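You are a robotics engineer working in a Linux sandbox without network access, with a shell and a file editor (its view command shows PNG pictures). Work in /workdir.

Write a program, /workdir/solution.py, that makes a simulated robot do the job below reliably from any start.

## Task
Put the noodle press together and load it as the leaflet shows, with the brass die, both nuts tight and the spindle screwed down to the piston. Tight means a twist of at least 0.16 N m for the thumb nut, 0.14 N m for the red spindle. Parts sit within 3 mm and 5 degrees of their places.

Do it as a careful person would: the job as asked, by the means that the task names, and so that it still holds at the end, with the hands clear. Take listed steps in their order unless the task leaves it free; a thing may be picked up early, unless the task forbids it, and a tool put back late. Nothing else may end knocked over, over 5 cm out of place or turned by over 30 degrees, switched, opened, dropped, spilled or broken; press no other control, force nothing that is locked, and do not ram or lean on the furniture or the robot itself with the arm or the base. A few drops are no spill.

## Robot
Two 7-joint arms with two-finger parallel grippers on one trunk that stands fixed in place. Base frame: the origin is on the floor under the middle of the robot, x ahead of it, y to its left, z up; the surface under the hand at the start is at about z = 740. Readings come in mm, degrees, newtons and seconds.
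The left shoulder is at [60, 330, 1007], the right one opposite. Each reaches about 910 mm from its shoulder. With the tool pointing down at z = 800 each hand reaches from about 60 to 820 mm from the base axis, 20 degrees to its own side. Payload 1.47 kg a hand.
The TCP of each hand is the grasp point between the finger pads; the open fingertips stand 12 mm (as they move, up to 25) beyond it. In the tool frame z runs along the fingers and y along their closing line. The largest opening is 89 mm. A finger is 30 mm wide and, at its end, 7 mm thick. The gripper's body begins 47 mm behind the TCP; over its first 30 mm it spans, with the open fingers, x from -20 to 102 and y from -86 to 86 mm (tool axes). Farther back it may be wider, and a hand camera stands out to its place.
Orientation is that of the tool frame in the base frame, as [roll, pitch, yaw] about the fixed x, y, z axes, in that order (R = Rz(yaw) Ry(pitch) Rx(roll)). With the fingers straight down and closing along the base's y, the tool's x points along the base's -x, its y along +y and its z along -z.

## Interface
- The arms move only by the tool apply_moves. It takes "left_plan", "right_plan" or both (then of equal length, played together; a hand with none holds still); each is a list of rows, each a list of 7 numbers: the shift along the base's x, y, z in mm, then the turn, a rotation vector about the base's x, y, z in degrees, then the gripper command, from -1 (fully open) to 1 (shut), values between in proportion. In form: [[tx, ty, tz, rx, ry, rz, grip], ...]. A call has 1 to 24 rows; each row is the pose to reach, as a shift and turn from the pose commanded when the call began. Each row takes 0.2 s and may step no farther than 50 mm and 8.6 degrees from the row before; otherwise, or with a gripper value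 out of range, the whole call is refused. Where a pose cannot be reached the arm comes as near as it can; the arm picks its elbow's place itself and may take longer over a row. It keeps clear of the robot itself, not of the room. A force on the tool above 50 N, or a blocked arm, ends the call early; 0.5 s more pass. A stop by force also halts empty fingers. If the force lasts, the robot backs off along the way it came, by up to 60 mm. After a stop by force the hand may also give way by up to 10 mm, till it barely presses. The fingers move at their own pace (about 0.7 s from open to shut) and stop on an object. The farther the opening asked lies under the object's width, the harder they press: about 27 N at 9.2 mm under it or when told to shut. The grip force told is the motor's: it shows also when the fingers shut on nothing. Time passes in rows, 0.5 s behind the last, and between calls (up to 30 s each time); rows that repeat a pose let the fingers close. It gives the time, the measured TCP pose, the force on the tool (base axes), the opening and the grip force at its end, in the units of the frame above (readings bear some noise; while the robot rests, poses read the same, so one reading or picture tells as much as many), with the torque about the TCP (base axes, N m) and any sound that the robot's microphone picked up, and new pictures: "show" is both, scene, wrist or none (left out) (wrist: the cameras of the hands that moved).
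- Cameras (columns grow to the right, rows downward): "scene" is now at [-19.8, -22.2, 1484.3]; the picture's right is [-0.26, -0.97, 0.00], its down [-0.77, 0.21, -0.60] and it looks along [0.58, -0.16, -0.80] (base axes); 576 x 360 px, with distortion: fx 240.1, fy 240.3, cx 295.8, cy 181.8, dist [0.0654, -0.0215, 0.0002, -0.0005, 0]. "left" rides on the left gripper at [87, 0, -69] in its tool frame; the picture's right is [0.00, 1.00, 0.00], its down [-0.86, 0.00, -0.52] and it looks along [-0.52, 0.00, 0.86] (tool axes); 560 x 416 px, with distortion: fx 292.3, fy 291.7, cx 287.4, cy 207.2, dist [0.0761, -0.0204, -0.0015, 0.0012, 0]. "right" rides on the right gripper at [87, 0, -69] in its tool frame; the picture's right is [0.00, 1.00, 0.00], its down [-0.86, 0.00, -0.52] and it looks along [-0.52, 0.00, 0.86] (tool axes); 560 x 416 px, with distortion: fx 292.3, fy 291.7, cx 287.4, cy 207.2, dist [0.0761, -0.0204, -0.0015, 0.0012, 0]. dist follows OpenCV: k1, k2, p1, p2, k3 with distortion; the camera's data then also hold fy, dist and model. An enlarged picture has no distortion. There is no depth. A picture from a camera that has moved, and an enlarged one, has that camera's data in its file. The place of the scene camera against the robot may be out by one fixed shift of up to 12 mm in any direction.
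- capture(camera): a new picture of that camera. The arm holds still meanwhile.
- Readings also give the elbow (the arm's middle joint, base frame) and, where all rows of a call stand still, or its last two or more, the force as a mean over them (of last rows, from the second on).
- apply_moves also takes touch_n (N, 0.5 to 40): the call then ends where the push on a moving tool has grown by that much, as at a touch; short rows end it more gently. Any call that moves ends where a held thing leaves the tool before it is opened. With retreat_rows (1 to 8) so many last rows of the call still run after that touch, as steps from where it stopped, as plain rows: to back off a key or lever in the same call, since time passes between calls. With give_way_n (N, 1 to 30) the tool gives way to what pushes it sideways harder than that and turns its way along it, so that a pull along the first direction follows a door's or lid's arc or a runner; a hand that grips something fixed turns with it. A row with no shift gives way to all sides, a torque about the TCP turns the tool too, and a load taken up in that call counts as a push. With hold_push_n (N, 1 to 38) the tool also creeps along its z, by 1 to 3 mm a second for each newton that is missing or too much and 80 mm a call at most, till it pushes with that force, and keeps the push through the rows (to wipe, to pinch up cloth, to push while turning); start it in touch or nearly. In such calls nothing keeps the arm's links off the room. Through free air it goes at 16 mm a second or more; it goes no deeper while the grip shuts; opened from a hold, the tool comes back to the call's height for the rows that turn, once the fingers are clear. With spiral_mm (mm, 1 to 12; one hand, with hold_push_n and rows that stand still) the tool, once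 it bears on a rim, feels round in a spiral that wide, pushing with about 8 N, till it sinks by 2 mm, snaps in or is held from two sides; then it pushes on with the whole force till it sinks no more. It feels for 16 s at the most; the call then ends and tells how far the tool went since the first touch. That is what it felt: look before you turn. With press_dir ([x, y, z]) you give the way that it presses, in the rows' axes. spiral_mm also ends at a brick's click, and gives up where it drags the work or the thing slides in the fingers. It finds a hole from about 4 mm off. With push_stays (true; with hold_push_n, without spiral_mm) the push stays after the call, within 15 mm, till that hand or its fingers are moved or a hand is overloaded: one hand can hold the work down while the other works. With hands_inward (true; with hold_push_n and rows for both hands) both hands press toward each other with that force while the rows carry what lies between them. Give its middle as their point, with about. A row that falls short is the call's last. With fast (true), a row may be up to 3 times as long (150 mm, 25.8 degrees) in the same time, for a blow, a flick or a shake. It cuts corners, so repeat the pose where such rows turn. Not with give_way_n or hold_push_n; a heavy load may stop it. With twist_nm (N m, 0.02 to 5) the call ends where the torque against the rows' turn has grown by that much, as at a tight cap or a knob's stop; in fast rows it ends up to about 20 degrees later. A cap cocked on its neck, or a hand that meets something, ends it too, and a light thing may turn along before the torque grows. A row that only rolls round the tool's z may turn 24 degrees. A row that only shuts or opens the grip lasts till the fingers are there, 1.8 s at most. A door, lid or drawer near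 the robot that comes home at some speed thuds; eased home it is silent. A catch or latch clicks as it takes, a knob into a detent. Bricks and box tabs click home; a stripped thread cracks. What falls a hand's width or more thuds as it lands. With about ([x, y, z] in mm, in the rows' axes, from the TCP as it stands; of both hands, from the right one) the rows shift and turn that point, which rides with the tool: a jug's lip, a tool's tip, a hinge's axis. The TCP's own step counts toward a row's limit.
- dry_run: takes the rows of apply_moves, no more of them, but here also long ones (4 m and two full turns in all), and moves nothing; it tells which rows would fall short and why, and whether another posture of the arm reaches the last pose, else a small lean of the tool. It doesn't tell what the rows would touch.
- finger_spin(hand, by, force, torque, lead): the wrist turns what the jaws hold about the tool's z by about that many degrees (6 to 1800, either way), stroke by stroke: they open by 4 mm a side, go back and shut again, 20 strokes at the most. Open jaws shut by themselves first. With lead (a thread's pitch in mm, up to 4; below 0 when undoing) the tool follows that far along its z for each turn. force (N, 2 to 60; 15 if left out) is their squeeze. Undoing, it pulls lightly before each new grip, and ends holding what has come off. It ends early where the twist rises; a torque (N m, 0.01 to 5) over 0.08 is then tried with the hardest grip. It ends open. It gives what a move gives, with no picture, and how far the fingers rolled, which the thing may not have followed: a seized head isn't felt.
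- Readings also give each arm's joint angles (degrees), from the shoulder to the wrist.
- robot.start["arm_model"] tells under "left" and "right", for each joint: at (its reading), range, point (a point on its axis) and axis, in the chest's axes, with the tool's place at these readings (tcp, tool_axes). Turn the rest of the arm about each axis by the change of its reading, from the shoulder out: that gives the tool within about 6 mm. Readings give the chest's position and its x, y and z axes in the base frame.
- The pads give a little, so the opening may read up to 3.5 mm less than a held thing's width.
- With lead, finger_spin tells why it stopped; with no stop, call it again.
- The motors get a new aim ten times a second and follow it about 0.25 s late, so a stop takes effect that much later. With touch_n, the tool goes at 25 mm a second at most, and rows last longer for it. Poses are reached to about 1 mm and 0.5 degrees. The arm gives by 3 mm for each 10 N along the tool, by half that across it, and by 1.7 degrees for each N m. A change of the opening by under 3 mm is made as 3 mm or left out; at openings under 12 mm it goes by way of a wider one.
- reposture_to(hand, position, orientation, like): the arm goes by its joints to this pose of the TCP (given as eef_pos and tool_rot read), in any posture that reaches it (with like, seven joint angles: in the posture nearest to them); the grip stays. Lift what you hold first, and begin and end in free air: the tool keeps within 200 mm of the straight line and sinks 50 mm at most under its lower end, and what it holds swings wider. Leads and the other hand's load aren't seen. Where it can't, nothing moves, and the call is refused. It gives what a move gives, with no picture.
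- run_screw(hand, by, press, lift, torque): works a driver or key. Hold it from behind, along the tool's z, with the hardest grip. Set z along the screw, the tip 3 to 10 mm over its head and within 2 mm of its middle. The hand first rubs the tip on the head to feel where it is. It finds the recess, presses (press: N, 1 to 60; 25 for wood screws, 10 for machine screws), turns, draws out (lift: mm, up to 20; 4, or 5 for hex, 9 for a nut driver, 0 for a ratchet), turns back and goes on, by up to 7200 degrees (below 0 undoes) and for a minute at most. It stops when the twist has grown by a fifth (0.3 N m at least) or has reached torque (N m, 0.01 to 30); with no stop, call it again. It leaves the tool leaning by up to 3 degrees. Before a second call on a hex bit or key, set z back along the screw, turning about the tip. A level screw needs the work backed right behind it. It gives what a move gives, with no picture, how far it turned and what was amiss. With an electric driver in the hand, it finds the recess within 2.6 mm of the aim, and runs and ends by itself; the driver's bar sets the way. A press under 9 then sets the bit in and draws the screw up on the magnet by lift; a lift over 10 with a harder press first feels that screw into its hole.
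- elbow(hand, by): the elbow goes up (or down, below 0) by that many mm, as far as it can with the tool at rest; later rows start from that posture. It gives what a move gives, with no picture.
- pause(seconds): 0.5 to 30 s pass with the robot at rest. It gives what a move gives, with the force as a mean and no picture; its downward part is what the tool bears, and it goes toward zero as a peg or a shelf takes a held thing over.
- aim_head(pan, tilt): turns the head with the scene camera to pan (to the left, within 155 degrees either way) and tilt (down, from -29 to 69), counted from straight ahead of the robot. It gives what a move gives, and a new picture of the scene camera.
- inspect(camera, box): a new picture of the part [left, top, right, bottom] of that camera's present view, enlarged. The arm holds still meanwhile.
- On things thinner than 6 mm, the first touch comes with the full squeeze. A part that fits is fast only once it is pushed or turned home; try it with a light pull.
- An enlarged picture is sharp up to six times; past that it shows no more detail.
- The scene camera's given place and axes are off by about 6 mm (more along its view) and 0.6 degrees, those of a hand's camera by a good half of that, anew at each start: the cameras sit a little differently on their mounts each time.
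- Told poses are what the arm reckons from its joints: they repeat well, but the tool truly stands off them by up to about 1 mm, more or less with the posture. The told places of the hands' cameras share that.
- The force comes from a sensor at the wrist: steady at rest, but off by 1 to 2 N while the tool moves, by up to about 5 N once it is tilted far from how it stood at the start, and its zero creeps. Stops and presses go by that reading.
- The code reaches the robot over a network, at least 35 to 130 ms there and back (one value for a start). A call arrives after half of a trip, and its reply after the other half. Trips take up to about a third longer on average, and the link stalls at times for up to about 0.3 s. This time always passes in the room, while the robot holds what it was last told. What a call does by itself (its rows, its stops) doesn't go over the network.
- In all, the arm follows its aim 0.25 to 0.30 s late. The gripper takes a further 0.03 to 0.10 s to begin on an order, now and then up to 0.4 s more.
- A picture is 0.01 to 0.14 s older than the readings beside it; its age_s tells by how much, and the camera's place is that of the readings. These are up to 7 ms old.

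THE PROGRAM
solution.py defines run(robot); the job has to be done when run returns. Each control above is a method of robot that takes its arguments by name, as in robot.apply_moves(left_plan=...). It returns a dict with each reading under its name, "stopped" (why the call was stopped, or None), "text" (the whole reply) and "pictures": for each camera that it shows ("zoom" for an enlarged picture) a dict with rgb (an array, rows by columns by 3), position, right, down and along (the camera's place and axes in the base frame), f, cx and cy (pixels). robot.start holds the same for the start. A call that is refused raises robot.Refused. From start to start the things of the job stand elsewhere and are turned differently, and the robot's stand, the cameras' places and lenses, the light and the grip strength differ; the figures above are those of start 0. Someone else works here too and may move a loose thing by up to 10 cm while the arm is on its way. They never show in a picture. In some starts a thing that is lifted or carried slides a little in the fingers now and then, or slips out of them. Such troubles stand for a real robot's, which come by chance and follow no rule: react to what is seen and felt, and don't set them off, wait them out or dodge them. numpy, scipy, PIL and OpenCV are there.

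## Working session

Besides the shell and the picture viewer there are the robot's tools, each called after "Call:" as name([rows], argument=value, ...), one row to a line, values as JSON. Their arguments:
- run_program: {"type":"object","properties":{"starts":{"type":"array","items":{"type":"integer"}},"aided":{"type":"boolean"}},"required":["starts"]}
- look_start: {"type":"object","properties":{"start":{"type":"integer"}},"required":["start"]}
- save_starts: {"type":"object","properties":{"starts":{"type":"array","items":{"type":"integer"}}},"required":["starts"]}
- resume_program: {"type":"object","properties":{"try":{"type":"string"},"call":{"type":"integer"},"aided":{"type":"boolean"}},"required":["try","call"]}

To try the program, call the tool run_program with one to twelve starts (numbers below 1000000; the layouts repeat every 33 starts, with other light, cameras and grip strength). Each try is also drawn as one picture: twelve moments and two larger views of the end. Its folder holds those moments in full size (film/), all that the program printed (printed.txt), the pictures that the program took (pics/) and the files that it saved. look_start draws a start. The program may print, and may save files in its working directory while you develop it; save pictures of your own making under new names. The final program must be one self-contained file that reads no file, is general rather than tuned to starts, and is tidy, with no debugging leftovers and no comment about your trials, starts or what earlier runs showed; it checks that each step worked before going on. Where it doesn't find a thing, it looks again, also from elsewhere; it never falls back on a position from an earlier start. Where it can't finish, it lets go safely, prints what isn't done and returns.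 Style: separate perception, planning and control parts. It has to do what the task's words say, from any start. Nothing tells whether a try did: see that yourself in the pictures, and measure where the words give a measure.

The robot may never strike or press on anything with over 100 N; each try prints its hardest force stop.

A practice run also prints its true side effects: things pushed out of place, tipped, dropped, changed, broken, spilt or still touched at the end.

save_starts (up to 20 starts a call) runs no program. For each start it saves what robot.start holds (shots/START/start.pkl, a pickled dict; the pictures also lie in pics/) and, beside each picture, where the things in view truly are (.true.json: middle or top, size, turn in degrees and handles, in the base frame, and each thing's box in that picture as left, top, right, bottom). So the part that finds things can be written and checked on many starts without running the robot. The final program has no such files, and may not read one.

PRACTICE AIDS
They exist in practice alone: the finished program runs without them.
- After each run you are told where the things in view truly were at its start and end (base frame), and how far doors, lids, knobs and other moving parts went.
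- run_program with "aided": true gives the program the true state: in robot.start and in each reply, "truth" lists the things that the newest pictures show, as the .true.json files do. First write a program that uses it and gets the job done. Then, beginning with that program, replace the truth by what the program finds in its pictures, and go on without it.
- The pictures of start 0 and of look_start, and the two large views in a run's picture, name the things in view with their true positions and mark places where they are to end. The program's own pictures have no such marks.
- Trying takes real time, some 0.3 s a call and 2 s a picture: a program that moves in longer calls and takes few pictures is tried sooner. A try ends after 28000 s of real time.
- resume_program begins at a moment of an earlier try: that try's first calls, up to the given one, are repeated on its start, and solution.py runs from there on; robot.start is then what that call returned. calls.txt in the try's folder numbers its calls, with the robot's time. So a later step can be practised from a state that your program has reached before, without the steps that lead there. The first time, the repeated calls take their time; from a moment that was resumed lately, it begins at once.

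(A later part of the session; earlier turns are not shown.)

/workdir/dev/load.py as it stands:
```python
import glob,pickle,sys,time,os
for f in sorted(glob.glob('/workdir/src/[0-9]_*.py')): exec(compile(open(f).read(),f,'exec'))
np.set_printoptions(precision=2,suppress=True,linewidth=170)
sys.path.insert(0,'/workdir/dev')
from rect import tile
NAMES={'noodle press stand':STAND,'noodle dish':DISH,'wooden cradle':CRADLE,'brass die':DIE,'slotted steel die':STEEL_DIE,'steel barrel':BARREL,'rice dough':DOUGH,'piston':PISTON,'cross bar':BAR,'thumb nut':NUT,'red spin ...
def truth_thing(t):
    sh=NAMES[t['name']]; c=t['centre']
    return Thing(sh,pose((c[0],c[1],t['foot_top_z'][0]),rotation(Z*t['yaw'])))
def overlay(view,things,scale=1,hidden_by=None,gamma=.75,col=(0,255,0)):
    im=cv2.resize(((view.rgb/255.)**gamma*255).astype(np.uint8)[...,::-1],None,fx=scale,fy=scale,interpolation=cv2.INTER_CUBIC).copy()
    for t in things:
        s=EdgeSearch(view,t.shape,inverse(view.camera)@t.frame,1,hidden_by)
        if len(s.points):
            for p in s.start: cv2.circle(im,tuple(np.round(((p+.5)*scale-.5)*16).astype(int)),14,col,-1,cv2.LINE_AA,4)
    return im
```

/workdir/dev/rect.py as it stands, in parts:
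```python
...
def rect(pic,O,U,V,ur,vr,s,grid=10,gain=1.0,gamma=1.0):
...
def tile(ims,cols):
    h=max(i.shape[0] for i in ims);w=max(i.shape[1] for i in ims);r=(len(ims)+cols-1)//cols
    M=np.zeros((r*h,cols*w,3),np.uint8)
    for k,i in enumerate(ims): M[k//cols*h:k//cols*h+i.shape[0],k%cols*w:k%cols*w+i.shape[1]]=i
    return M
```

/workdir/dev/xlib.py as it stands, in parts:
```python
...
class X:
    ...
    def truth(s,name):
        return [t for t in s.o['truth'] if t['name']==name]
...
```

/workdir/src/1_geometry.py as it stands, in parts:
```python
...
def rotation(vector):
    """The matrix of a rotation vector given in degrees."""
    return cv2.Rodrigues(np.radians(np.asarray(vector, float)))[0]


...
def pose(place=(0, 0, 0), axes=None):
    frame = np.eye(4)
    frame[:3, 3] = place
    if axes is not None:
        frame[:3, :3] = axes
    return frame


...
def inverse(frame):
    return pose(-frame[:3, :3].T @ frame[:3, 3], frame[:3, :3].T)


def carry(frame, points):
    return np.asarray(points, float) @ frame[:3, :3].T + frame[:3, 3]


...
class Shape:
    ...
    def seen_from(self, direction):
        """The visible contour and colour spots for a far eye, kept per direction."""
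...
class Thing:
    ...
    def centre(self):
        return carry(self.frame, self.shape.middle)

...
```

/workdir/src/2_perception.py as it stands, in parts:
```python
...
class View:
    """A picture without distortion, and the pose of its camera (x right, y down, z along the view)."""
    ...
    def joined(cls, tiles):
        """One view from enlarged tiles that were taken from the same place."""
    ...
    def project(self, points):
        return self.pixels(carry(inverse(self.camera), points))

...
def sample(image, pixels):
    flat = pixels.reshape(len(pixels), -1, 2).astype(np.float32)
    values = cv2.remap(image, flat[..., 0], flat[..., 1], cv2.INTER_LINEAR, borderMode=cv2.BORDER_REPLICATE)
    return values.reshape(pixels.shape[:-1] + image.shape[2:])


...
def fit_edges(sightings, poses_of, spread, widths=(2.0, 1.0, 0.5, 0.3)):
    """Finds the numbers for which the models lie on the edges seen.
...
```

```bash
cd /workdir; cat dev/xlib.py dev/e1.py dev/dims.py dev/rect.py tab.py; python3 -c "
import pickle
t=pickle.load(open('runs/009_start2/truth.pkl','rb'))
for x in t: print(x)
"; ls start0/pics
```

```text
import numpy as np, cv2, pickle, math
from scipy.spatial.transform import Rotation as Rot
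np.set_printoptions(precision=2,suppress=True,linewidth=160)
def Rz(a): return Rot.from_euler('z',a,degrees=True).as_matrix()
def Ry(a): return Rot.from_euler('y',a,degrees=True).as_matrix()
def Rx(a): return Rot.from_euler('x',a,degrees=True).as_matrix()
def down(yaw,pitch=0,roll=0):
    "tool x (camera side) points to azimuth yaw"
    return Rz(yaw)@Rx(180)@Ry(pitch)@Rx(roll)
CAMP=np.array([87.,0,-69]); CAMZ=np.array([-0.5179,0,0.8555])
class X:
    def __init__(s,robot):
        s.r=robot; s.o=robot.start; s.g={'left':-1,'right':-1}; s.shots=[]
    def pose(s,h):
        return np.array(s.o[h+'_eef_pos'],float),Rot.from_euler('xyz',s.o[h+'_tool_rot'],degrees=True).as_matrix()
    def up(s,o):
        if 'left_eef_pos' in o: s.o=o
        if o.get('stopped'): print('STOP',o['stopped'])
        return o
    def move(s,h,p=None,R=None,g=None,step=40,astep=8,hold=1,rv=None,**kw):
        p0,R0=s.pose(h)
        p=p0 if p is None else np.array(p,float); R=R0 if R is None else R
        if g is not None: s.g[h]=g
        rv=Rot.from_matrix(R@R0.T).as_rotvec(degrees=True) if rv is None else np.array(rv,float)
        d=p-p0
        n=max(1,int(np.ceil(max(np.linalg.norm(d)/step,np.linalg.norm(rv)/astep))))
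        done=0
        while done<n:
            k=min(22,n-done)
            rows=[list(d*i/n)+list(rv*i/n)+[s.g[h]] for i in range(1,k+1)]
            done+=k
            if done==n: rows+=[rows[-1]]*hold
            o=s.up(s.r.apply_moves(**{h+'_plan':[[float(v) for v in r] for r in rows]},**kw))
            if o['stopped']: break
        return o
    def grip(s,h,w):
        s.g[h]=float(np.clip(1-2*w/89,-1,1))
        return s.up(s.r.apply_moves(**{h+'_plan':[[0,0,0,0,0,0,s.g[h]]]*3}))
    def look(s,h,target,dist,R):
        p=np.array(target,float)-R@(CAMP+CAMZ*dist)
        return s.move(h,p,R,hold=2)
    def zoom(s,cam,box,tag=''):
        o=s.r.inspect(camera=cam,box=[int(b) for b in box]); pic=o['pictures']['zoom']
        s.shots.append((tag,cam,pic,s.pose(cam) if cam!='scene' else None)); return pic
    def cap(s,cam,tag=''):
        o=s.r.capture(camera=cam); pic=o['pictures'][cam]
        s.shots.append((tag,cam,pic,s.pose(cam) if cam!='scene' else None)); return pic
    def save(s): pickle.dump(s.shots,open('shots.pkl','wb'))
    def show(s,h,tag=''):
        o=s.o; print(tag,h,'t',o['t'],o[h+'_eef_pos'],o[h+'_tool_rot'],'F',o[h+'_ft_force'],'T',o[h+'_torque'],'w',o[h+'_grip_width'],o[h+'_gripper_force'],'q',o[h+'_joint angles'])
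    def truth(s,name):
        return [t for t in s.o['truth'] if t['name']==name]
def proj(pic,P):
    d=np.atleast_2d(P)-pic['position']; z=d@pic['along']
    return np.stack([pic['cx']+pic['f']*(d@pic['right'])/z,pic['cy']+pic['f']*(d@pic['down'])/z],-1)
SHOULDER={'left':np.array([60.,330,1007]),'right':np.array([60.,-330,1007])}
SGN={'left':np.array([-1,1,-1,1,-1,1,-1.]),'right':np.ones(7)}
LIM=np.array([[-175,175],[-116,118],[-175,175],[-3,181],[-175,175],[-95,178],[-175,175.]])
def fk(h,q):
    q=np.array(q,float)*SGN[h]
    R=Rz(q[0])@Ry(q[1])@Rz(q[2]); E=SHOULDER[h]+R@[52.5,0,293]
    R=R@Ry(q[3]); W=E+R@[-77.5,0,342.5]
    R=R@Rz(q[4])@Ry(q[5]); P=W+R@[-76,0,247]
    return P,R@Rz(q[6]+180),E,W
def ik_all(h,p,R,q7=np.arange(-174,175,2.)):
    "all postures; returns q (n,7), elbow(n,3), W"
    a=np.radians(q7+180); c,s=np.cos(a)[:,None],np.sin(a)[:,None]
    x6=c*R[:,0]-s*R[:,1]; y6=s*R[:,0]+c*R[:,1]; z6=R[:,2]
    W=p+76*x6-247*z6-SHOULDER[h]; d=np.linalg.norm(W,axis=1); u=W/d[:,None]
    L1,L2=np.hypot(52.5,293),np.hypot(77.5,342.5); b1,b2=np.arctan2(52.5,293),np.arctan2(77.5,342.5)
    with np.errstate(invalid='ignore'):
        bend=np.arccos((d*d-L1*L1-L2*L2)/(2*L1*L2)); q4=bend+b1+b2
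        # S->W in forearm frame
        wx=-77.5+52.5*np.cos(q4)-293*np.sin(q4); wz=342.5+52.5*np.sin(q4)+293*np.cos(q4)
        ux,uz=(u*x6).sum(1),u@z6; m=np.hypot(ux,uz); base=np.arctan2(-ux,uz); off=np.arccos(wz/d/m)
    out=[]
    for sg in (1,-1):
        q6=base+sg*off
        z5=np.cos(q6)[:,None]*z6-np.sin(q6)[:,None]*x6; x5=np.cross(y6,z5)
        x4=(W-wz[:,None]*z5)/wx[:,None]; y4=np.cross(z5,x4)
        q5=np.arctan2((x5*y4).sum(1),(x5*x4).sum(1))
        z3=np.cos(q4)[:,None]*z5-np.sin(q4)[:,None]*x4; x3=np.cross(y4,z3)
        E=SHOULDER[h]+52.5*x3+293*z3
        for s2 in (1,-1):
            q2=s2*np.arccos(np.clip(z3[:,2],-1,1)); q1=np.arctan2(s2*z3[:,1],s2*z3[:,0]); q3=np.arctan2(s2*y4[:,2],-s2*x3[:,2])
            q=np.degrees(np.stack([q1,q2,q3,q4,q5,q6,np.radians(q7)],1)); q[:,5]=(q[:,5]+180)%360-180
            out.append(np.hstack([q*SGN[h],E,W+SHOULDER[h]]))
    o=np.vstack(out); o=o[np.isfinite(o).all(1)]
    o=o[((o[:,:7]>LIM[:,0])&(o[:,:7]<LIM[:,1])).all(1)]
    return o[:,:7],o[:,7:10],o[:,10:]
def natural(h,p,R):
    q,E,W=ik_all(h,np.array(p,float),R)
    if not len(q): return None
    cost=(q[:,2]/60)**2+(q[:,4]/60)**2+(np.maximum(abs(q[:,6])-140,0)/10)**2+(np.maximum(abs(q[:,0])-100,0)/20)**2
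    return q[cost.argmin()]
def repo(x,h,p,R):
    q=natural(h,p,R)
    if q is None: print('no ik',h,p); return False
    try:
        x.up(x.r.reposture_to(hand=h,position=[float(v) for v in p],orientation=[float(v) for v in Rot.from_matrix(R).as_euler('xyz',degrees=True)],like=[float(v) for v in q]))
    except x.r.Refused as e:
        print('REFUSED',e); return False
    return True
def zat(x,cam,P,rad,tag='',base=None):
    "zoom on point P with radius rad mm"
    if cam=='scene': pic=base
    else:
        p,R=x.pose(cam); pic=dict(position=p+R@CAMP,right=R[:,1],down=R@[-0.8555,0,-0.5179],along=R@CAMZ,f=292.3,cx=287.4,cy=207.2)
    c=proj(pic,P)[0]; w=pic['f']*rad/((np.array(P)-pic['position'])@pic['along']); W,H=(576,360) if cam=='scene' else (560,416)
    h=w; w=h*W/H
    b=[max(0,c[0]-w),max(0,c[1]-h),min(W,c[0]+w),min(H,c[1]+h)]
    return x.zoom(cam,b,tag)
def run(robot):
    x=X(robot)
    T={}
    def note(o):
        for t in o.get('truth',[]): T[(t['name'],round(t['centre'][0]/30),round(t['centre'][1]/30))]=t
    PK={'left':([260,400,1260],down(20)),'right':([260,-310,1260],down(0))}
    for h in ('left','right'):
        p,R=x.pose(h); x.move(h,[p[0],p[1],1130],g=1)
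    for h in ('left','right'): x.move(h,[420,330 if h=='left' else -310,1150])
    for h in ('left','right'): repo(x,h,*PK[h]); x.show(h)
    o=x.up(robot.aim_head(pan=0,tilt=52)); sc=o['pictures']['scene']; note(o)
    o=robot.inspect(camera='scene',box=[0,0,576,360]); print([k for k in o], o['text'])
    x.shots.append(('wide','scene',o['pictures']['zoom'],None))
    c=proj(sc,np.array([[230,720,740],[230,-660,740],[980,0,830],[230,0,740.]]))
    l,r,t,b=max(c[0,0],0),min(c[1,0],576),c[2,1],c[3,1]; w=max((r-l+12)/3,(b-t+6)/2*1.6)
    for r0 in np.linspace(t,b-w/1.6,2):
        for c0 in np.linspace(l,r-w,3): x.zoom('scene',[c0,r0,c0+w,r0+w/1.6],'tile')
    print(w)
    x.save(); pickle.dump(list(T.values()),open('truth.pkl','wb'))
exec(open('/workdir/dev/load.py').read())
def curve_ids(shape,pts):
    "label contour points by (z, radius-ish); returns key list and outward normals"
    keys=[];N=[]
    E=shape.edges
    for p in pts:
        d=np.abs(E[:,:3]-p).sum(1); i=d.argmin()
        cx=0
        if shape in(STAND,BAR,CRADLE) and np.hypot(abs(p[0])-80,p[1])<9.6: cx=80*np.sign(p[0])
        r=np.hypot(p[0]-cx,p[1])
        if d[i]<1e-6:
            t=E[i,3:6]; n=np.array([t[1],-t[0],0])
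            isring=abs(n@np.array([p[0]-cx,p[1],0])/r)>0.9995 and np.sum((np.abs(np.hypot(E[:,0]-cx,E[:,1])-r)<0.02)&(E[:,2]==p[2]))>=20
            keys.append((shape.name,'ring' if isring else 'loop',round(r,1) if isring else 0,round(p[2],1)))
        else:
            n=np.array([p[0]-cx,p[1],0])/r; keys.append((shape.name,'shaft',round(r,1),0))
        N.append(n)
    return keys,np.array(N)
def bundle(obs,things,widths=(2,1.2,.8,.5,.35,.25),sdim=1.0,camprior=None,show=True):
    "obs: (view,camkey,thingkey,hidden); things: key->(Thing,spread6)"
    cams=sorted({o[1] for o in obs}); idx={};n=0;sp=[]
    for c in cams: idx[c]=n;n+=6;sp+=list(camprior or (3,3,3,.35,.35,.35))
    for k,(t,s) in things.items(): idx[k]=n;n+=6;sp+=[max(v,1e-4) for v in s]
    x=np.zeros(n+400); cur={}; sp=np.array(sp+[sdim]*400)
    def seen(o,x):
        c=x[idx[o[1]]:][:6]; t=things[o[2]][0]; d=x[idx[o[2]]:][:6]
        return inverse(o[0].camera@pose(c[:3],rotation(c[3:])))@shifted(turned_about(t.frame,t.centre,d[3:]),d[:3])
    for st,w in enumerate(widths):
        if st%2==0:
            SS=[]
            for o in obs:
                sh=things[o[2]][0].shape; s=EdgeSearch(o[0],sh,seen(o,x),max(3*w,3),o[3])
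                if len(s.points)<5: SS.append(None); continue
                s.keys,s.N=curve_ids(sh,s.points); s.ci=np.array([cur.setdefault(k,n+2*len(cur)) for k in s.keys]); s.p0=s.points.copy(); SS.append(s)
        for it in range(5):
            H=np.diag(sp**-2.);g=-x/sp**2
            for o,s in zip(obs,SS):
                if s is None: continue
                def mv(x,dr=0,dz=0):
                    s.points=s.p0+s.N*(x[s.ci]+dr)[:,None]+Z*(x[s.ci+1]+dz)[:,None]; return s.displacement(seen(o,x))
                m=mv(x); cols=list(range(idx[o[1]],idx[o[1]]+6))+list(range(idx[o[2]],idx[o[2]]+6)); u=sorted(set(s.ci)); J=np.zeros((len(m),12+2*len(u)))
                for j,c in enumerate(cols): y=x.copy();y[c]+=.05;J[:,j]=(mv(y)-m)/.05
                jr=(mv(x,.05,0)-m)/.05;jz=(mv(x,0,.05)-m)/.05
                for j,c in enumerate(u): J[:,12+2*j]=jr*(s.ci==c);J[:,13+2*j]=jz*(s.ci==c);cols+=[c,c+1]
                miss,tr=s.pull(m,w); W=J.T*tr/(4*max(w,.4)**2)
                H[np.ix_(cols,cols)]+=W@J; g[cols]+=W@miss; s.m=m
            x+=np.linalg.solve(H,g)
    sup={}
    for s in SS:
        if s is None: continue
        v=s.support(s.m)/s.weights
        for k,a in zip(s.keys,v): sup.setdefault(k,[]).append(a)
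    if show:
        for k in sorted(sup):
            if len(sup[k])>25: print(k,'dr %.2f dz %.2f'%(x[cur[k]],x[cur[k]+1]),'sup %.2f n %d'%(np.mean(sup[k]),len(sup[k])))
    return {k:x[idx[k]:][:6] for k in idx}
import pickle,sys,numpy as np,cv2
def proj(pic,P):
    d=P-pic['position']; z=d@pic['along']
    return np.stack([pic['cx']+pic['f']*(d@pic['right'])/z,pic['cy']+pic['f']*(d@pic['down'])/z],-1)
def rect(pic,O,U,V,ur,vr,s,grid=10,gain=1.0,gamma=1.0):
    "plane O+u U+v V; u right, v up"
    u=np.arange(ur[0],ur[1],1/s); v=np.arange(vr[1],vr[0],-1/s)
    P=np.array(O,float)+u[None,:,None]*np.array(U,float)+v[:,None,None]*np.array(V,float)
    m=proj(pic,P).astype(np.float32)
    im=cv2.remap(pic['rgb'],m[...,0],m[...,1],cv2.INTER_CUBIC)
    im=(np.clip(im/255.*gain,0,1)**gamma*255).astype(np.uint8)[...,::-1].copy()
    if grid:
        ov=im.copy()
        for g in range(int(np.ceil(ur[0]/grid))*grid,int(ur[1]),grid):
            c=int(round((g-ur[0])*s)); cv2.line(ov,(c,0),(c,im.shape[0]),(255,255,0),1)
            if g%(2*grid)==0: cv2.putText(im,str(g),(c+1,10),0,0.35,(0,255,255));cv2.putText(ov,str(g),(c+1,10),0,0.35,(0,255,255))
        for g in range(int(np.ceil(vr[0]/grid))*grid,int(vr[1]),grid):
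            c=int(round((vr[1]-g)*s)); cv2.line(ov,(0,c),(im.shape[1],c),(255,255,0),1)
            if g%(2*grid)==0: cv2.putText(im,str(g),(0,c-1),0,0.35,(0,255,255));cv2.putText(ov,str(g),(0,c-1),0,0.35,(0,255,255))
        im=cv2.addWeighted(im,0.78,ov,0.22,0)
    return im
def tile(ims,cols):
    h=max(i.shape[0] for i in ims);w=max(i.shape[1] for i in ims);r=(len(ims)+cols-1)//cols
    M=np.zeros((r*h,cols*w,3),np.uint8)
    for k,i in enumerate(ims): M[k//cols*h:k//cols*h+i.shape[0],k%cols*w:k%cols*w+i.shape[1]]=i
    return M
import json,glob,sys,pickle
for s in range(int(sys.argv[1]),int(sys.argv[2])):
    th={}
    for c in ('scene','left','right'):
        for t in json.load(open(f'shots/{s}/pics/000_{c}.true.json'))['things']:
            th[(t['name'],tuple(t['centre']))]=t
    d=pickle.load(open(f'shots/{s}/start.pkl','rb'))
    print('---',s,d['left_eef_pos'],d['right_eef_pos'],d['head pan, tilt'])
    for k in sorted(th):
        t=th[k]; print('   %-20s'%t['name'],t['centre'],t['size'],t['yaw'],t['tilt'],t['foot_top_z'])
{'name': 'noodle press stand', 'centre': [438.0, 118.0, 847.0], 'size': [220.0, 120.0, 215.0], 'yaw': -88.0, 'tilt': 0, 'foot_top_z': [740.0, 955.0]}
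{'name': 'noodle dish', 'centre': [374.0, 312.0, 759.0], 'size': [91.0, 91.0, 38.0], 'yaw': 36.0, 'tilt': 0, 'foot_top_z': [740.0, 778.0]}
{'name': 'wooden cradle', 'centre': [554.0, 432.0, 748.0], 'size': [196.0, 76.0, 16.0], 'yaw': 163.0, 'tilt': 0, 'foot_top_z': [740.0, 756.0]}
{'name': 'brass die', 'centre': [339.0, 453.0, 750.0], 'size': [57.0, 57.0, 20.0], 'yaw': 48.0, 'tilt': 0, 'foot_top_z': [740.0, 760.0]}
{'name': 'steel barrel', 'centre': [610.0, -70.0, 775.0], 'size': [48.0, 48.0, 70.0], 'yaw': 127.0, 'tilt': 0, 'foot_top_z': [740.0, 810.0]}
{'name': 'rice dough', 'centre': [372.0, -166.0, 769.0], 'size': [39.0, 39.0, 53.0], 'yaw': -141.0, 'tilt': 9, 'foot_top_z': [738.0, 799.0]}
{'name': 'piston', 'centre': [565.0, 114.0, 757.0], 'size': [42.0, 42.0, 34.0], 'yaw': 43.0, 'tilt': 0, 'foot_top_z': [740.0, 774.0]}
{'name': 'cross bar', 'centre': [496.0, -150.0, 749.0], 'size': [192.0, 28.0, 17.0], 'yaw': -85.0, 'tilt': 0, 'foot_top_z': [740.0, 757.0]}
{'name': 'thumb nut', 'centre': [331.0, 42.0, 748.0], 'size': [30.0, 30.0, 17.0], 'yaw': 12.0, 'tilt': 0, 'foot_top_z': [740.0, 757.0]}
{'name': 'thumb nut', 'centre': [759.0, -64.0, 748.0], 'size': [30.0, 30.0, 17.0], 'yaw': 71.0, 'tilt': 0, 'foot_top_z': [740.0, 757.0]}
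{'name': 'red spindle', 'centre': [650.0, -250.0, 756.0], 'size': [47.0, 47.0, 65.0], 'yaw': 62.0, 'tilt': 71, 'foot_top_z': [714.0, 798.0]}
000_left.json
000_left.png
000_right.json
000_right.png
000_scene.json
000_scene.png
```

View /workdir/start0/pics/000_scene.png

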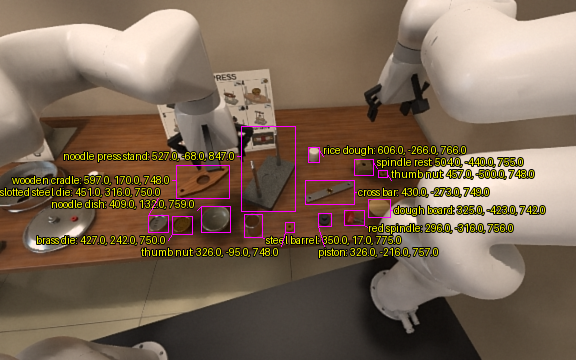

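```bash
cd /workdir; cat > dev/t1.py <<'E'
exec(open('/workdir/dev/load.py').read())
def mosaic(d):
    S=pickle.load(open(d+'/shots.pkl','rb'))
    return View.joined([View.of(s[2]) for s in S if s[0]=='tile']),S
if __name__=='__main__':
    ims=[]
    for d in sorted(glob.glob('/workdir/runs/009_*')):
        v,S=mosaic(d); print(d,v.rgb.shape,v.f,v.eye)
        ims.append(S[0][2]['rgb'][...,::-1])
    cv2.imwrite('/tmp/a.png',tile(ims,3))
    v,S=mosaic('/workdir/runs/009_start2'); cv2.imwrite('/tmp/b.png',v.rgb[...,::-1])
E
python3 dev/t1.py
```

```text
/workdir/runs/009_start1 (629, 1668, 3) 914.2 [ -15.6    0.4 1485.5]
/workdir/runs/009_start10 (626, 1658, 3) 908.1 [ -15.8   -0.1 1485.4]
/workdir/runs/009_start15 (629, 1664, 3) 910.6 [ -15.9   -0.2 1485.4]
/workdir/runs/009_start17 (629, 1664, 3) 913.7 [ -15.9    0.1 1485.3]
/workdir/runs/009_start19 (630, 1663, 3) 912.5 [ -15.8   -0.2 1485.5]
/workdir/runs/009_start2 (629, 1663, 3) 911.8 [ -15.9   -0.  1485.4]
/workdir/runs/009_start3 (628, 1658, 3) 908.6 [ -15.9   -0.  1485.4]
/workdir/runs/009_start4 (625, 1655, 3) 906.9 [ -15.9    0.1 1485.3]
```

View /tmp/a.png

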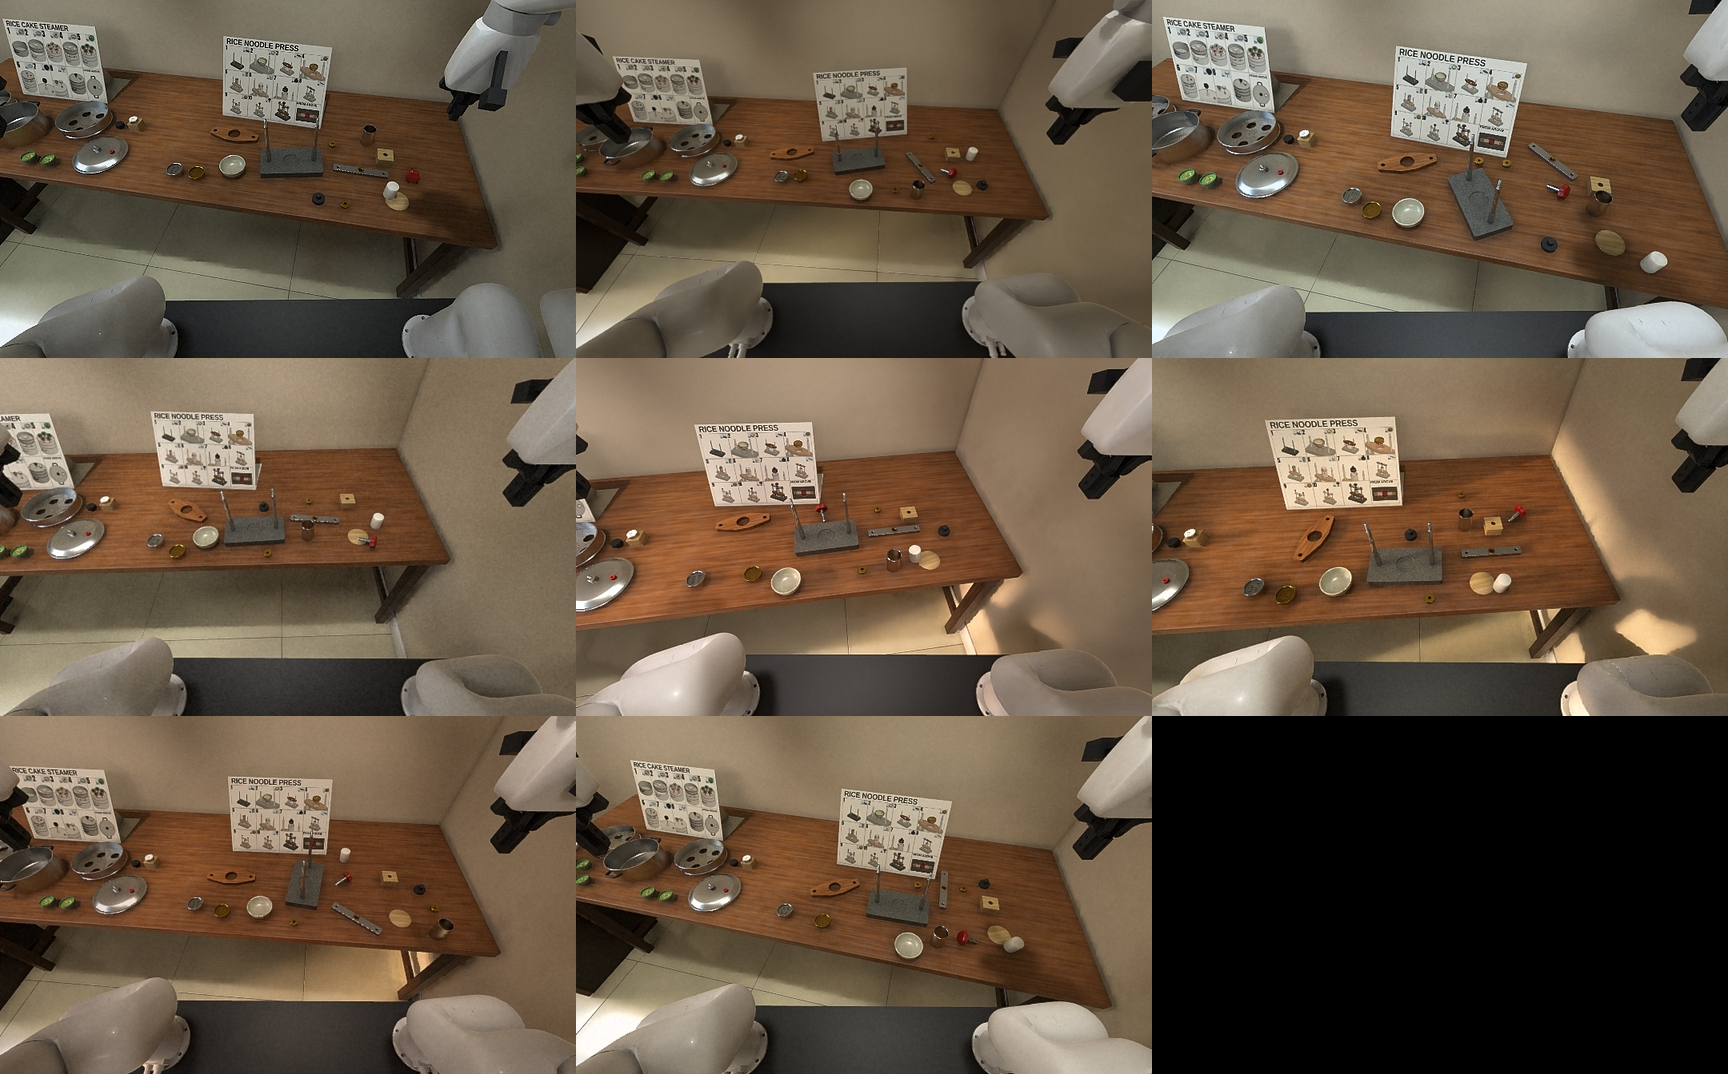

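View /tmp/b.png

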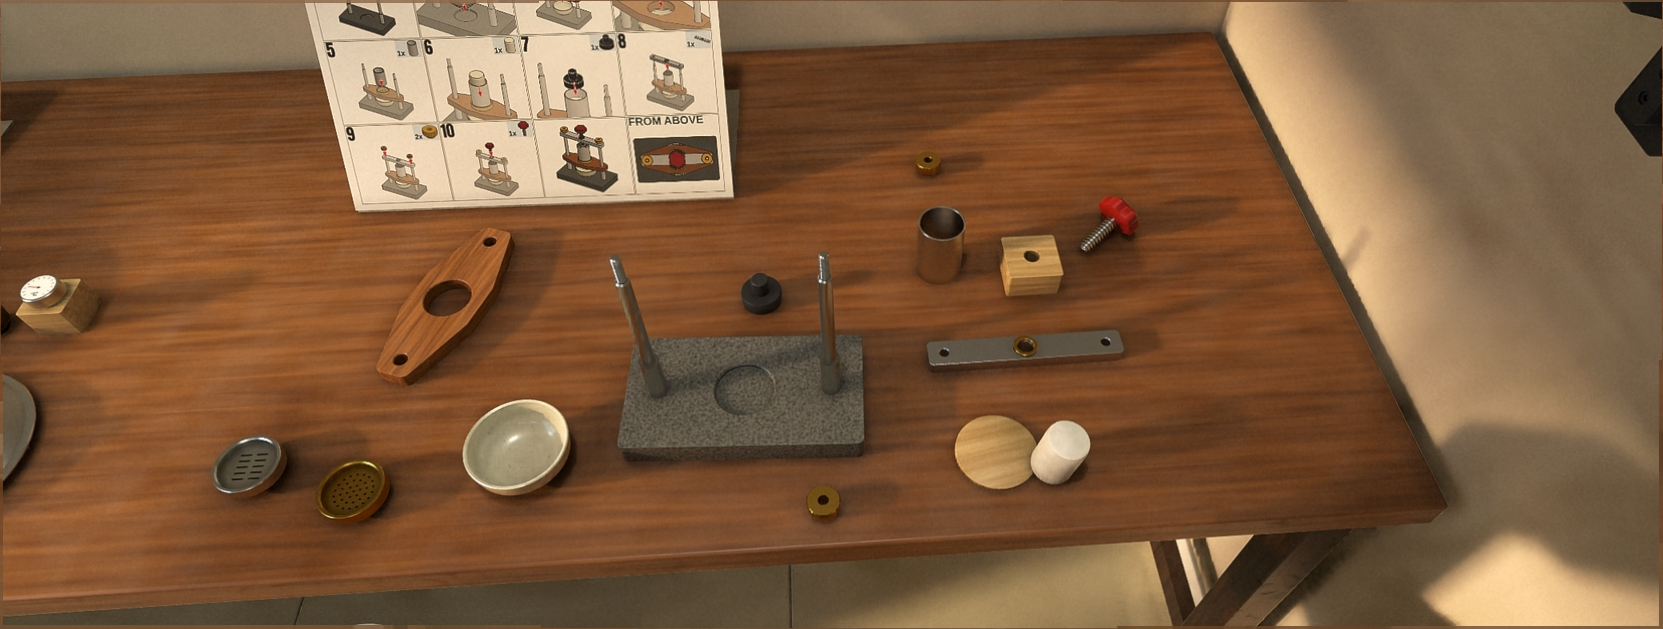

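```bash
cd /workdir; cat > dev/t2.py <<'E'
exec(open('/workdir/dev/load.py').read())
def mosaic(d):
    S=pickle.load(open(d+'/shots.pkl','rb'))
    return View.joined([View.of(s[2]) for s in S if s[0]=='tile']),S
dirs=sorted(glob.glob('/workdir/runs/009_*'))+['/workdir/runs/008_start%d'%s for s in (0,5,7,9,13)]
if __name__=='__main__':
  st={}
  for d in dirs:
    v,S=mosaic(d); T=pickle.load(open(d+'/truth.pkl','rb'))
    if isinstance(T,dict): T=list(T.values())
    T=[truth_thing(t) for t in T if t['name'] in NAMES and t['tilt']<5]
    best=None
    for w in ((12,8,5,3,2,1,.6,.5),(6,4,3,2,1,.6)):
        n,s=fit_edges([(v,t.shape,None) for t in T],lambda n:[inverse(v.camera@pose(n[:3],rotation(n[3:])))@t.frame for t in T],(10,10,10,.6,.6,.6),w)
        if best is None or s>best[1]: best=n,s
    n,s=best
    v.camera=v.camera@pose(n[:3],rotation(n[3:]))
    g=np.stack(np.meshgrid(np.arange(400,800,10.),np.arange(-300,400,10.),[740.]),-1).reshape(-1,3)
    tb=np.median(sample(v.tones,v.project(g)),0)
    print(d[-12:],n,round(s,2),'table',np.exp(tb), 'rg %.2f bg %.2f'%(tb[0]-tb[1],tb[2]-tb[1]))
    for t in T:
        c,sp=t.shape.seen_from(carry(inverse(t.frame),v.eye)-t.shape.middle)
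        c=sample(v.tones,v.project(carry(t.frame,sp)))
        f=np.stack([c[:,0]-c[:,1]-(tb[0]-tb[1]),c[:,2]-c[:,1]-(tb[2]-tb[1]),c.mean(1)-tb.mean()],1)
        st.setdefault(t.shape.name,[]).append(f)
    c=sample(v.tones,v.project(g[::23])); st.setdefault('table',[]).append(np.stack([c[:,0]-c[:,1]-(tb[0]-tb[1]),c[:,2]-c[:,1]-(tb[2]-tb[1]),c.mean(1)-tb.mean()],1))
  for k,f in st.items():
    m=np.array([np.median(a,0) for a in f]); a=np.vstack(f)
    print('%-14s'%k,len(f),'med',np.median(a,0),'p10',np.percentile(a,10,0),'p90',np.percentile(a,90,0),'| min',m.min(0),'max',m.max(0))
E
time python3 dev/t2.py
```

```text
s/009_start1 [ -2.6    4.69 -13.25  -0.26   0.56   0.22] 0.61 table [93.63 67.95 44.37] rg 0.32 bg -0.43
/009_start10 [-4.81 10.33 -8.95  0.6   0.78 -0.07] 0.59 table [91.51 62.87 38.48] rg 0.38 bg -0.49
/009_start15 [-1.97  6.07  4.4   0.    0.    0.21] 0.6 table [118.67  87.15  58.62] rg 0.31 bg -0.40
/009_start17 [ 1.55 -8.22  4.9   0.14 -0.36  0.02] 0.58 table [108.75  74.91  47.98] rg 0.37 bg -0.45
/009_start19 [ 2.64 -0.6   4.37 -0.49 -0.22 -0.02] 0.6 table [124.05  79.98  49.37] rg 0.44 bg -0.48
s/009_start2 [-2.99  9.08 -1.19  0.05 -0.11 -0.26] 0.6 table [123.97  78.21  44.17] rg 0.46 bg -0.57
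s/009_start3 [ 1.22  9.6   8.6  -0.45  0.11 -0.37] 0.56 table [107.    67.18  39.81] rg 0.47 bg -0.52
s/009_start4 [-5.22  3.55 12.45  0.09  0.14 -0.41] 0.59 table [113.25  76.27  46.76] rg 0.40 bg -0.49
s/008_start0 [-5.11  4.42  0.67 -0.51  0.38 -0.37] 0.58 table [119.   76.7  47. ] rg 0.44 bg -0.49
s/008_start5 [ 7.76 -0.12  7.44 -0.46 -0.33  0.27] 0.58 table [114.47  74.84  44.65] rg 0.42 bg -0.52
s/008_start7 [ 1.5   0.03  3.94 -0.24 -0.07 -0.01] 0.6 table [90.   59.01 37.99] rg 0.42 bg -0.44
s/008_start9 [ 2.36 -2.1  12.76 -0.09 -0.12  0.11] 0.62 table [110.86  78.    47.07] rg 0.35 bg -0.51
/008_start13 [ 2.88  0.76 12.15 -0.38  0.3  -0.64] 0.54 table [139.18  91.58  55.87] rg 0.42 bg -0.49
stand          13 med [-0.35  0.36  0.07] p10 [-0.37  0.34 -0.03] p90 [-0.33  0.38  0.2 ] | min [-0.38  0.34 -0.03] max [-0.32  0.4   0.15]
dish           13 med [-0.34  0.28  0.75] p10 [-0.36  0.26  0.65] p90 [-0.32  0.33  0.84] | min [-0.38  0.26  0.67] max [-0.31  0.33  0.82]
cradle         13 med [ 0.08 -0.11  0.15] p10 [ 0.05 -0.16  0.02] p90 [ 0.12 -0.06  0.29] | min [ 0.06 -0.15  0.07] max [ 0.1  -0.08  0.24]
brass die      13 med [-0.02 -0.57 -0.28] p10 [-0.08 -0.75 -0.51] p90 [ 0.02 -0.34 -0.11] | min [-0.08 -0.7  -0.45] max [ 0.01 -0.52 -0.19]
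barrel         13 med [-0.23  0.28  0.21] p10 [-0.33  0.22 -0.02] p90 [-0.18  0.4   0.68] | min [-0.32  0.2   0.05] max [-0.19  0.34  0.43]
dough          9 med [-0.29  0.33  0.7 ] p10 [-0.36  0.24  0.27] p90 [-0.19  0.38  1.09] | min [-0.3   0.32  0.53] max [-0.26  0.35  0.76]
piston         13 med [-0.34  0.42 -0.49] p10 [-0.37  0.38 -0.66] p90 [-0.3   0.45 -0.35] | min [-0.37  0.38 -0.66] max [-0.29  0.47 -0.37]
cross bar      13 med [-0.29  0.32  0.24] p10 [-0.34  0.29  0.16] p90 [-0.27  0.36  0.36] | min [-0.35  0.29  0.15] max [-0.27  0.4   0.38]
thumb nut      26 med [-0.01 -0.63 -0.26] p10 [-0.06 -0.88 -0.83] p90 [ 0.27 -0.27 -0.09] | min [-0.11 -0.76 -0.43] max [ 0.02 -0.1  -0.02]
dough board    2 med [-0.17  0.02  0.52] p10 [-0.18 -0.04  0.28] p90 [-0.15  0.1   0.67] | min [-0.17  0.01  0.52] max [-0.16  0.04  0.54]
table          13 med [0.03 0.01 0.  ] p10 [-0.33 -0.08 -0.28] p90 [0.07 0.35 0.23] | min [ 0.02 -0.01 -0.06] max [0.04 0.02 0.03]
steel die      1 med [-0.27  0.25  0.11] p10 [-0.28  0.19 -0.23] p90 [-0.21  0.3   0.23] | min [-0.27  0.25  0.11] max [-0.27  0.25  0.11]
real	0m12.253s
user	0m12.370s
sys	0m0.478s
```

```bash
cd /workdir; cat > dev/t3.py <<'E'
exec(open('/workdir/dev/t2.py').read().split('if __name__')[0])
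from rect import rect
ims=[]
for d,n in ((dirs[5],[-2.99,9.08,-1.19,.05,-.11,-.26]),(dirs[1],[-4.81,10.33,-8.95,.6,.78,-.07])):
    v,S=mosaic(d); w=View.of(S[0][2]); c=w.camera@pose(n[:3],rotation(n[3:]))
    pic=dict(rgb=w.rgb,position=c[:3,3],right=c[:3,0],down=c[:3,1],along=c[:3,2],f=w.f,cx=w.centre[0],cy=w.centre[1])
    ims.append(rect(pic,(0,0,740),(0,-1,0),(1,0,0),(-800,800),(100,1400),0.5,grid=50))
cv2.imwrite('/tmp/a.png',tile(ims,2))
E
python3 dev/t3.py; grep -h -o '"name": "[^"]*"' shots/*/pics/*.true.json | sort | uniq -c; python3 - <<'E'
import json
for t in json.load(open('/workdir/shots/2/pics/000_scene.true.json'))['things']:
    if 'leaf' in t['name'] or 'table' in t['name']: print(t)
E
```

```text
     60 "name": "brass die"
     60 "name": "cross bar"
     60 "name": "dough board"
     60 "name": "noodle dish"
     12 "name": "noodle press leaflet"
     60 "name": "noodle press stand"
      3 "name": "pandan rice cake"
     60 "name": "piston"
     60 "name": "red spindle"
     60 "name": "rice dough"
     42 "name": "slotted steel die"
     48 "name": "spindle rest"
      3 "name": "steamer lid"
     60 "name": "steel barrel"
    120 "name": "thumb nut"
     60 "name": "wooden cradle"
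```

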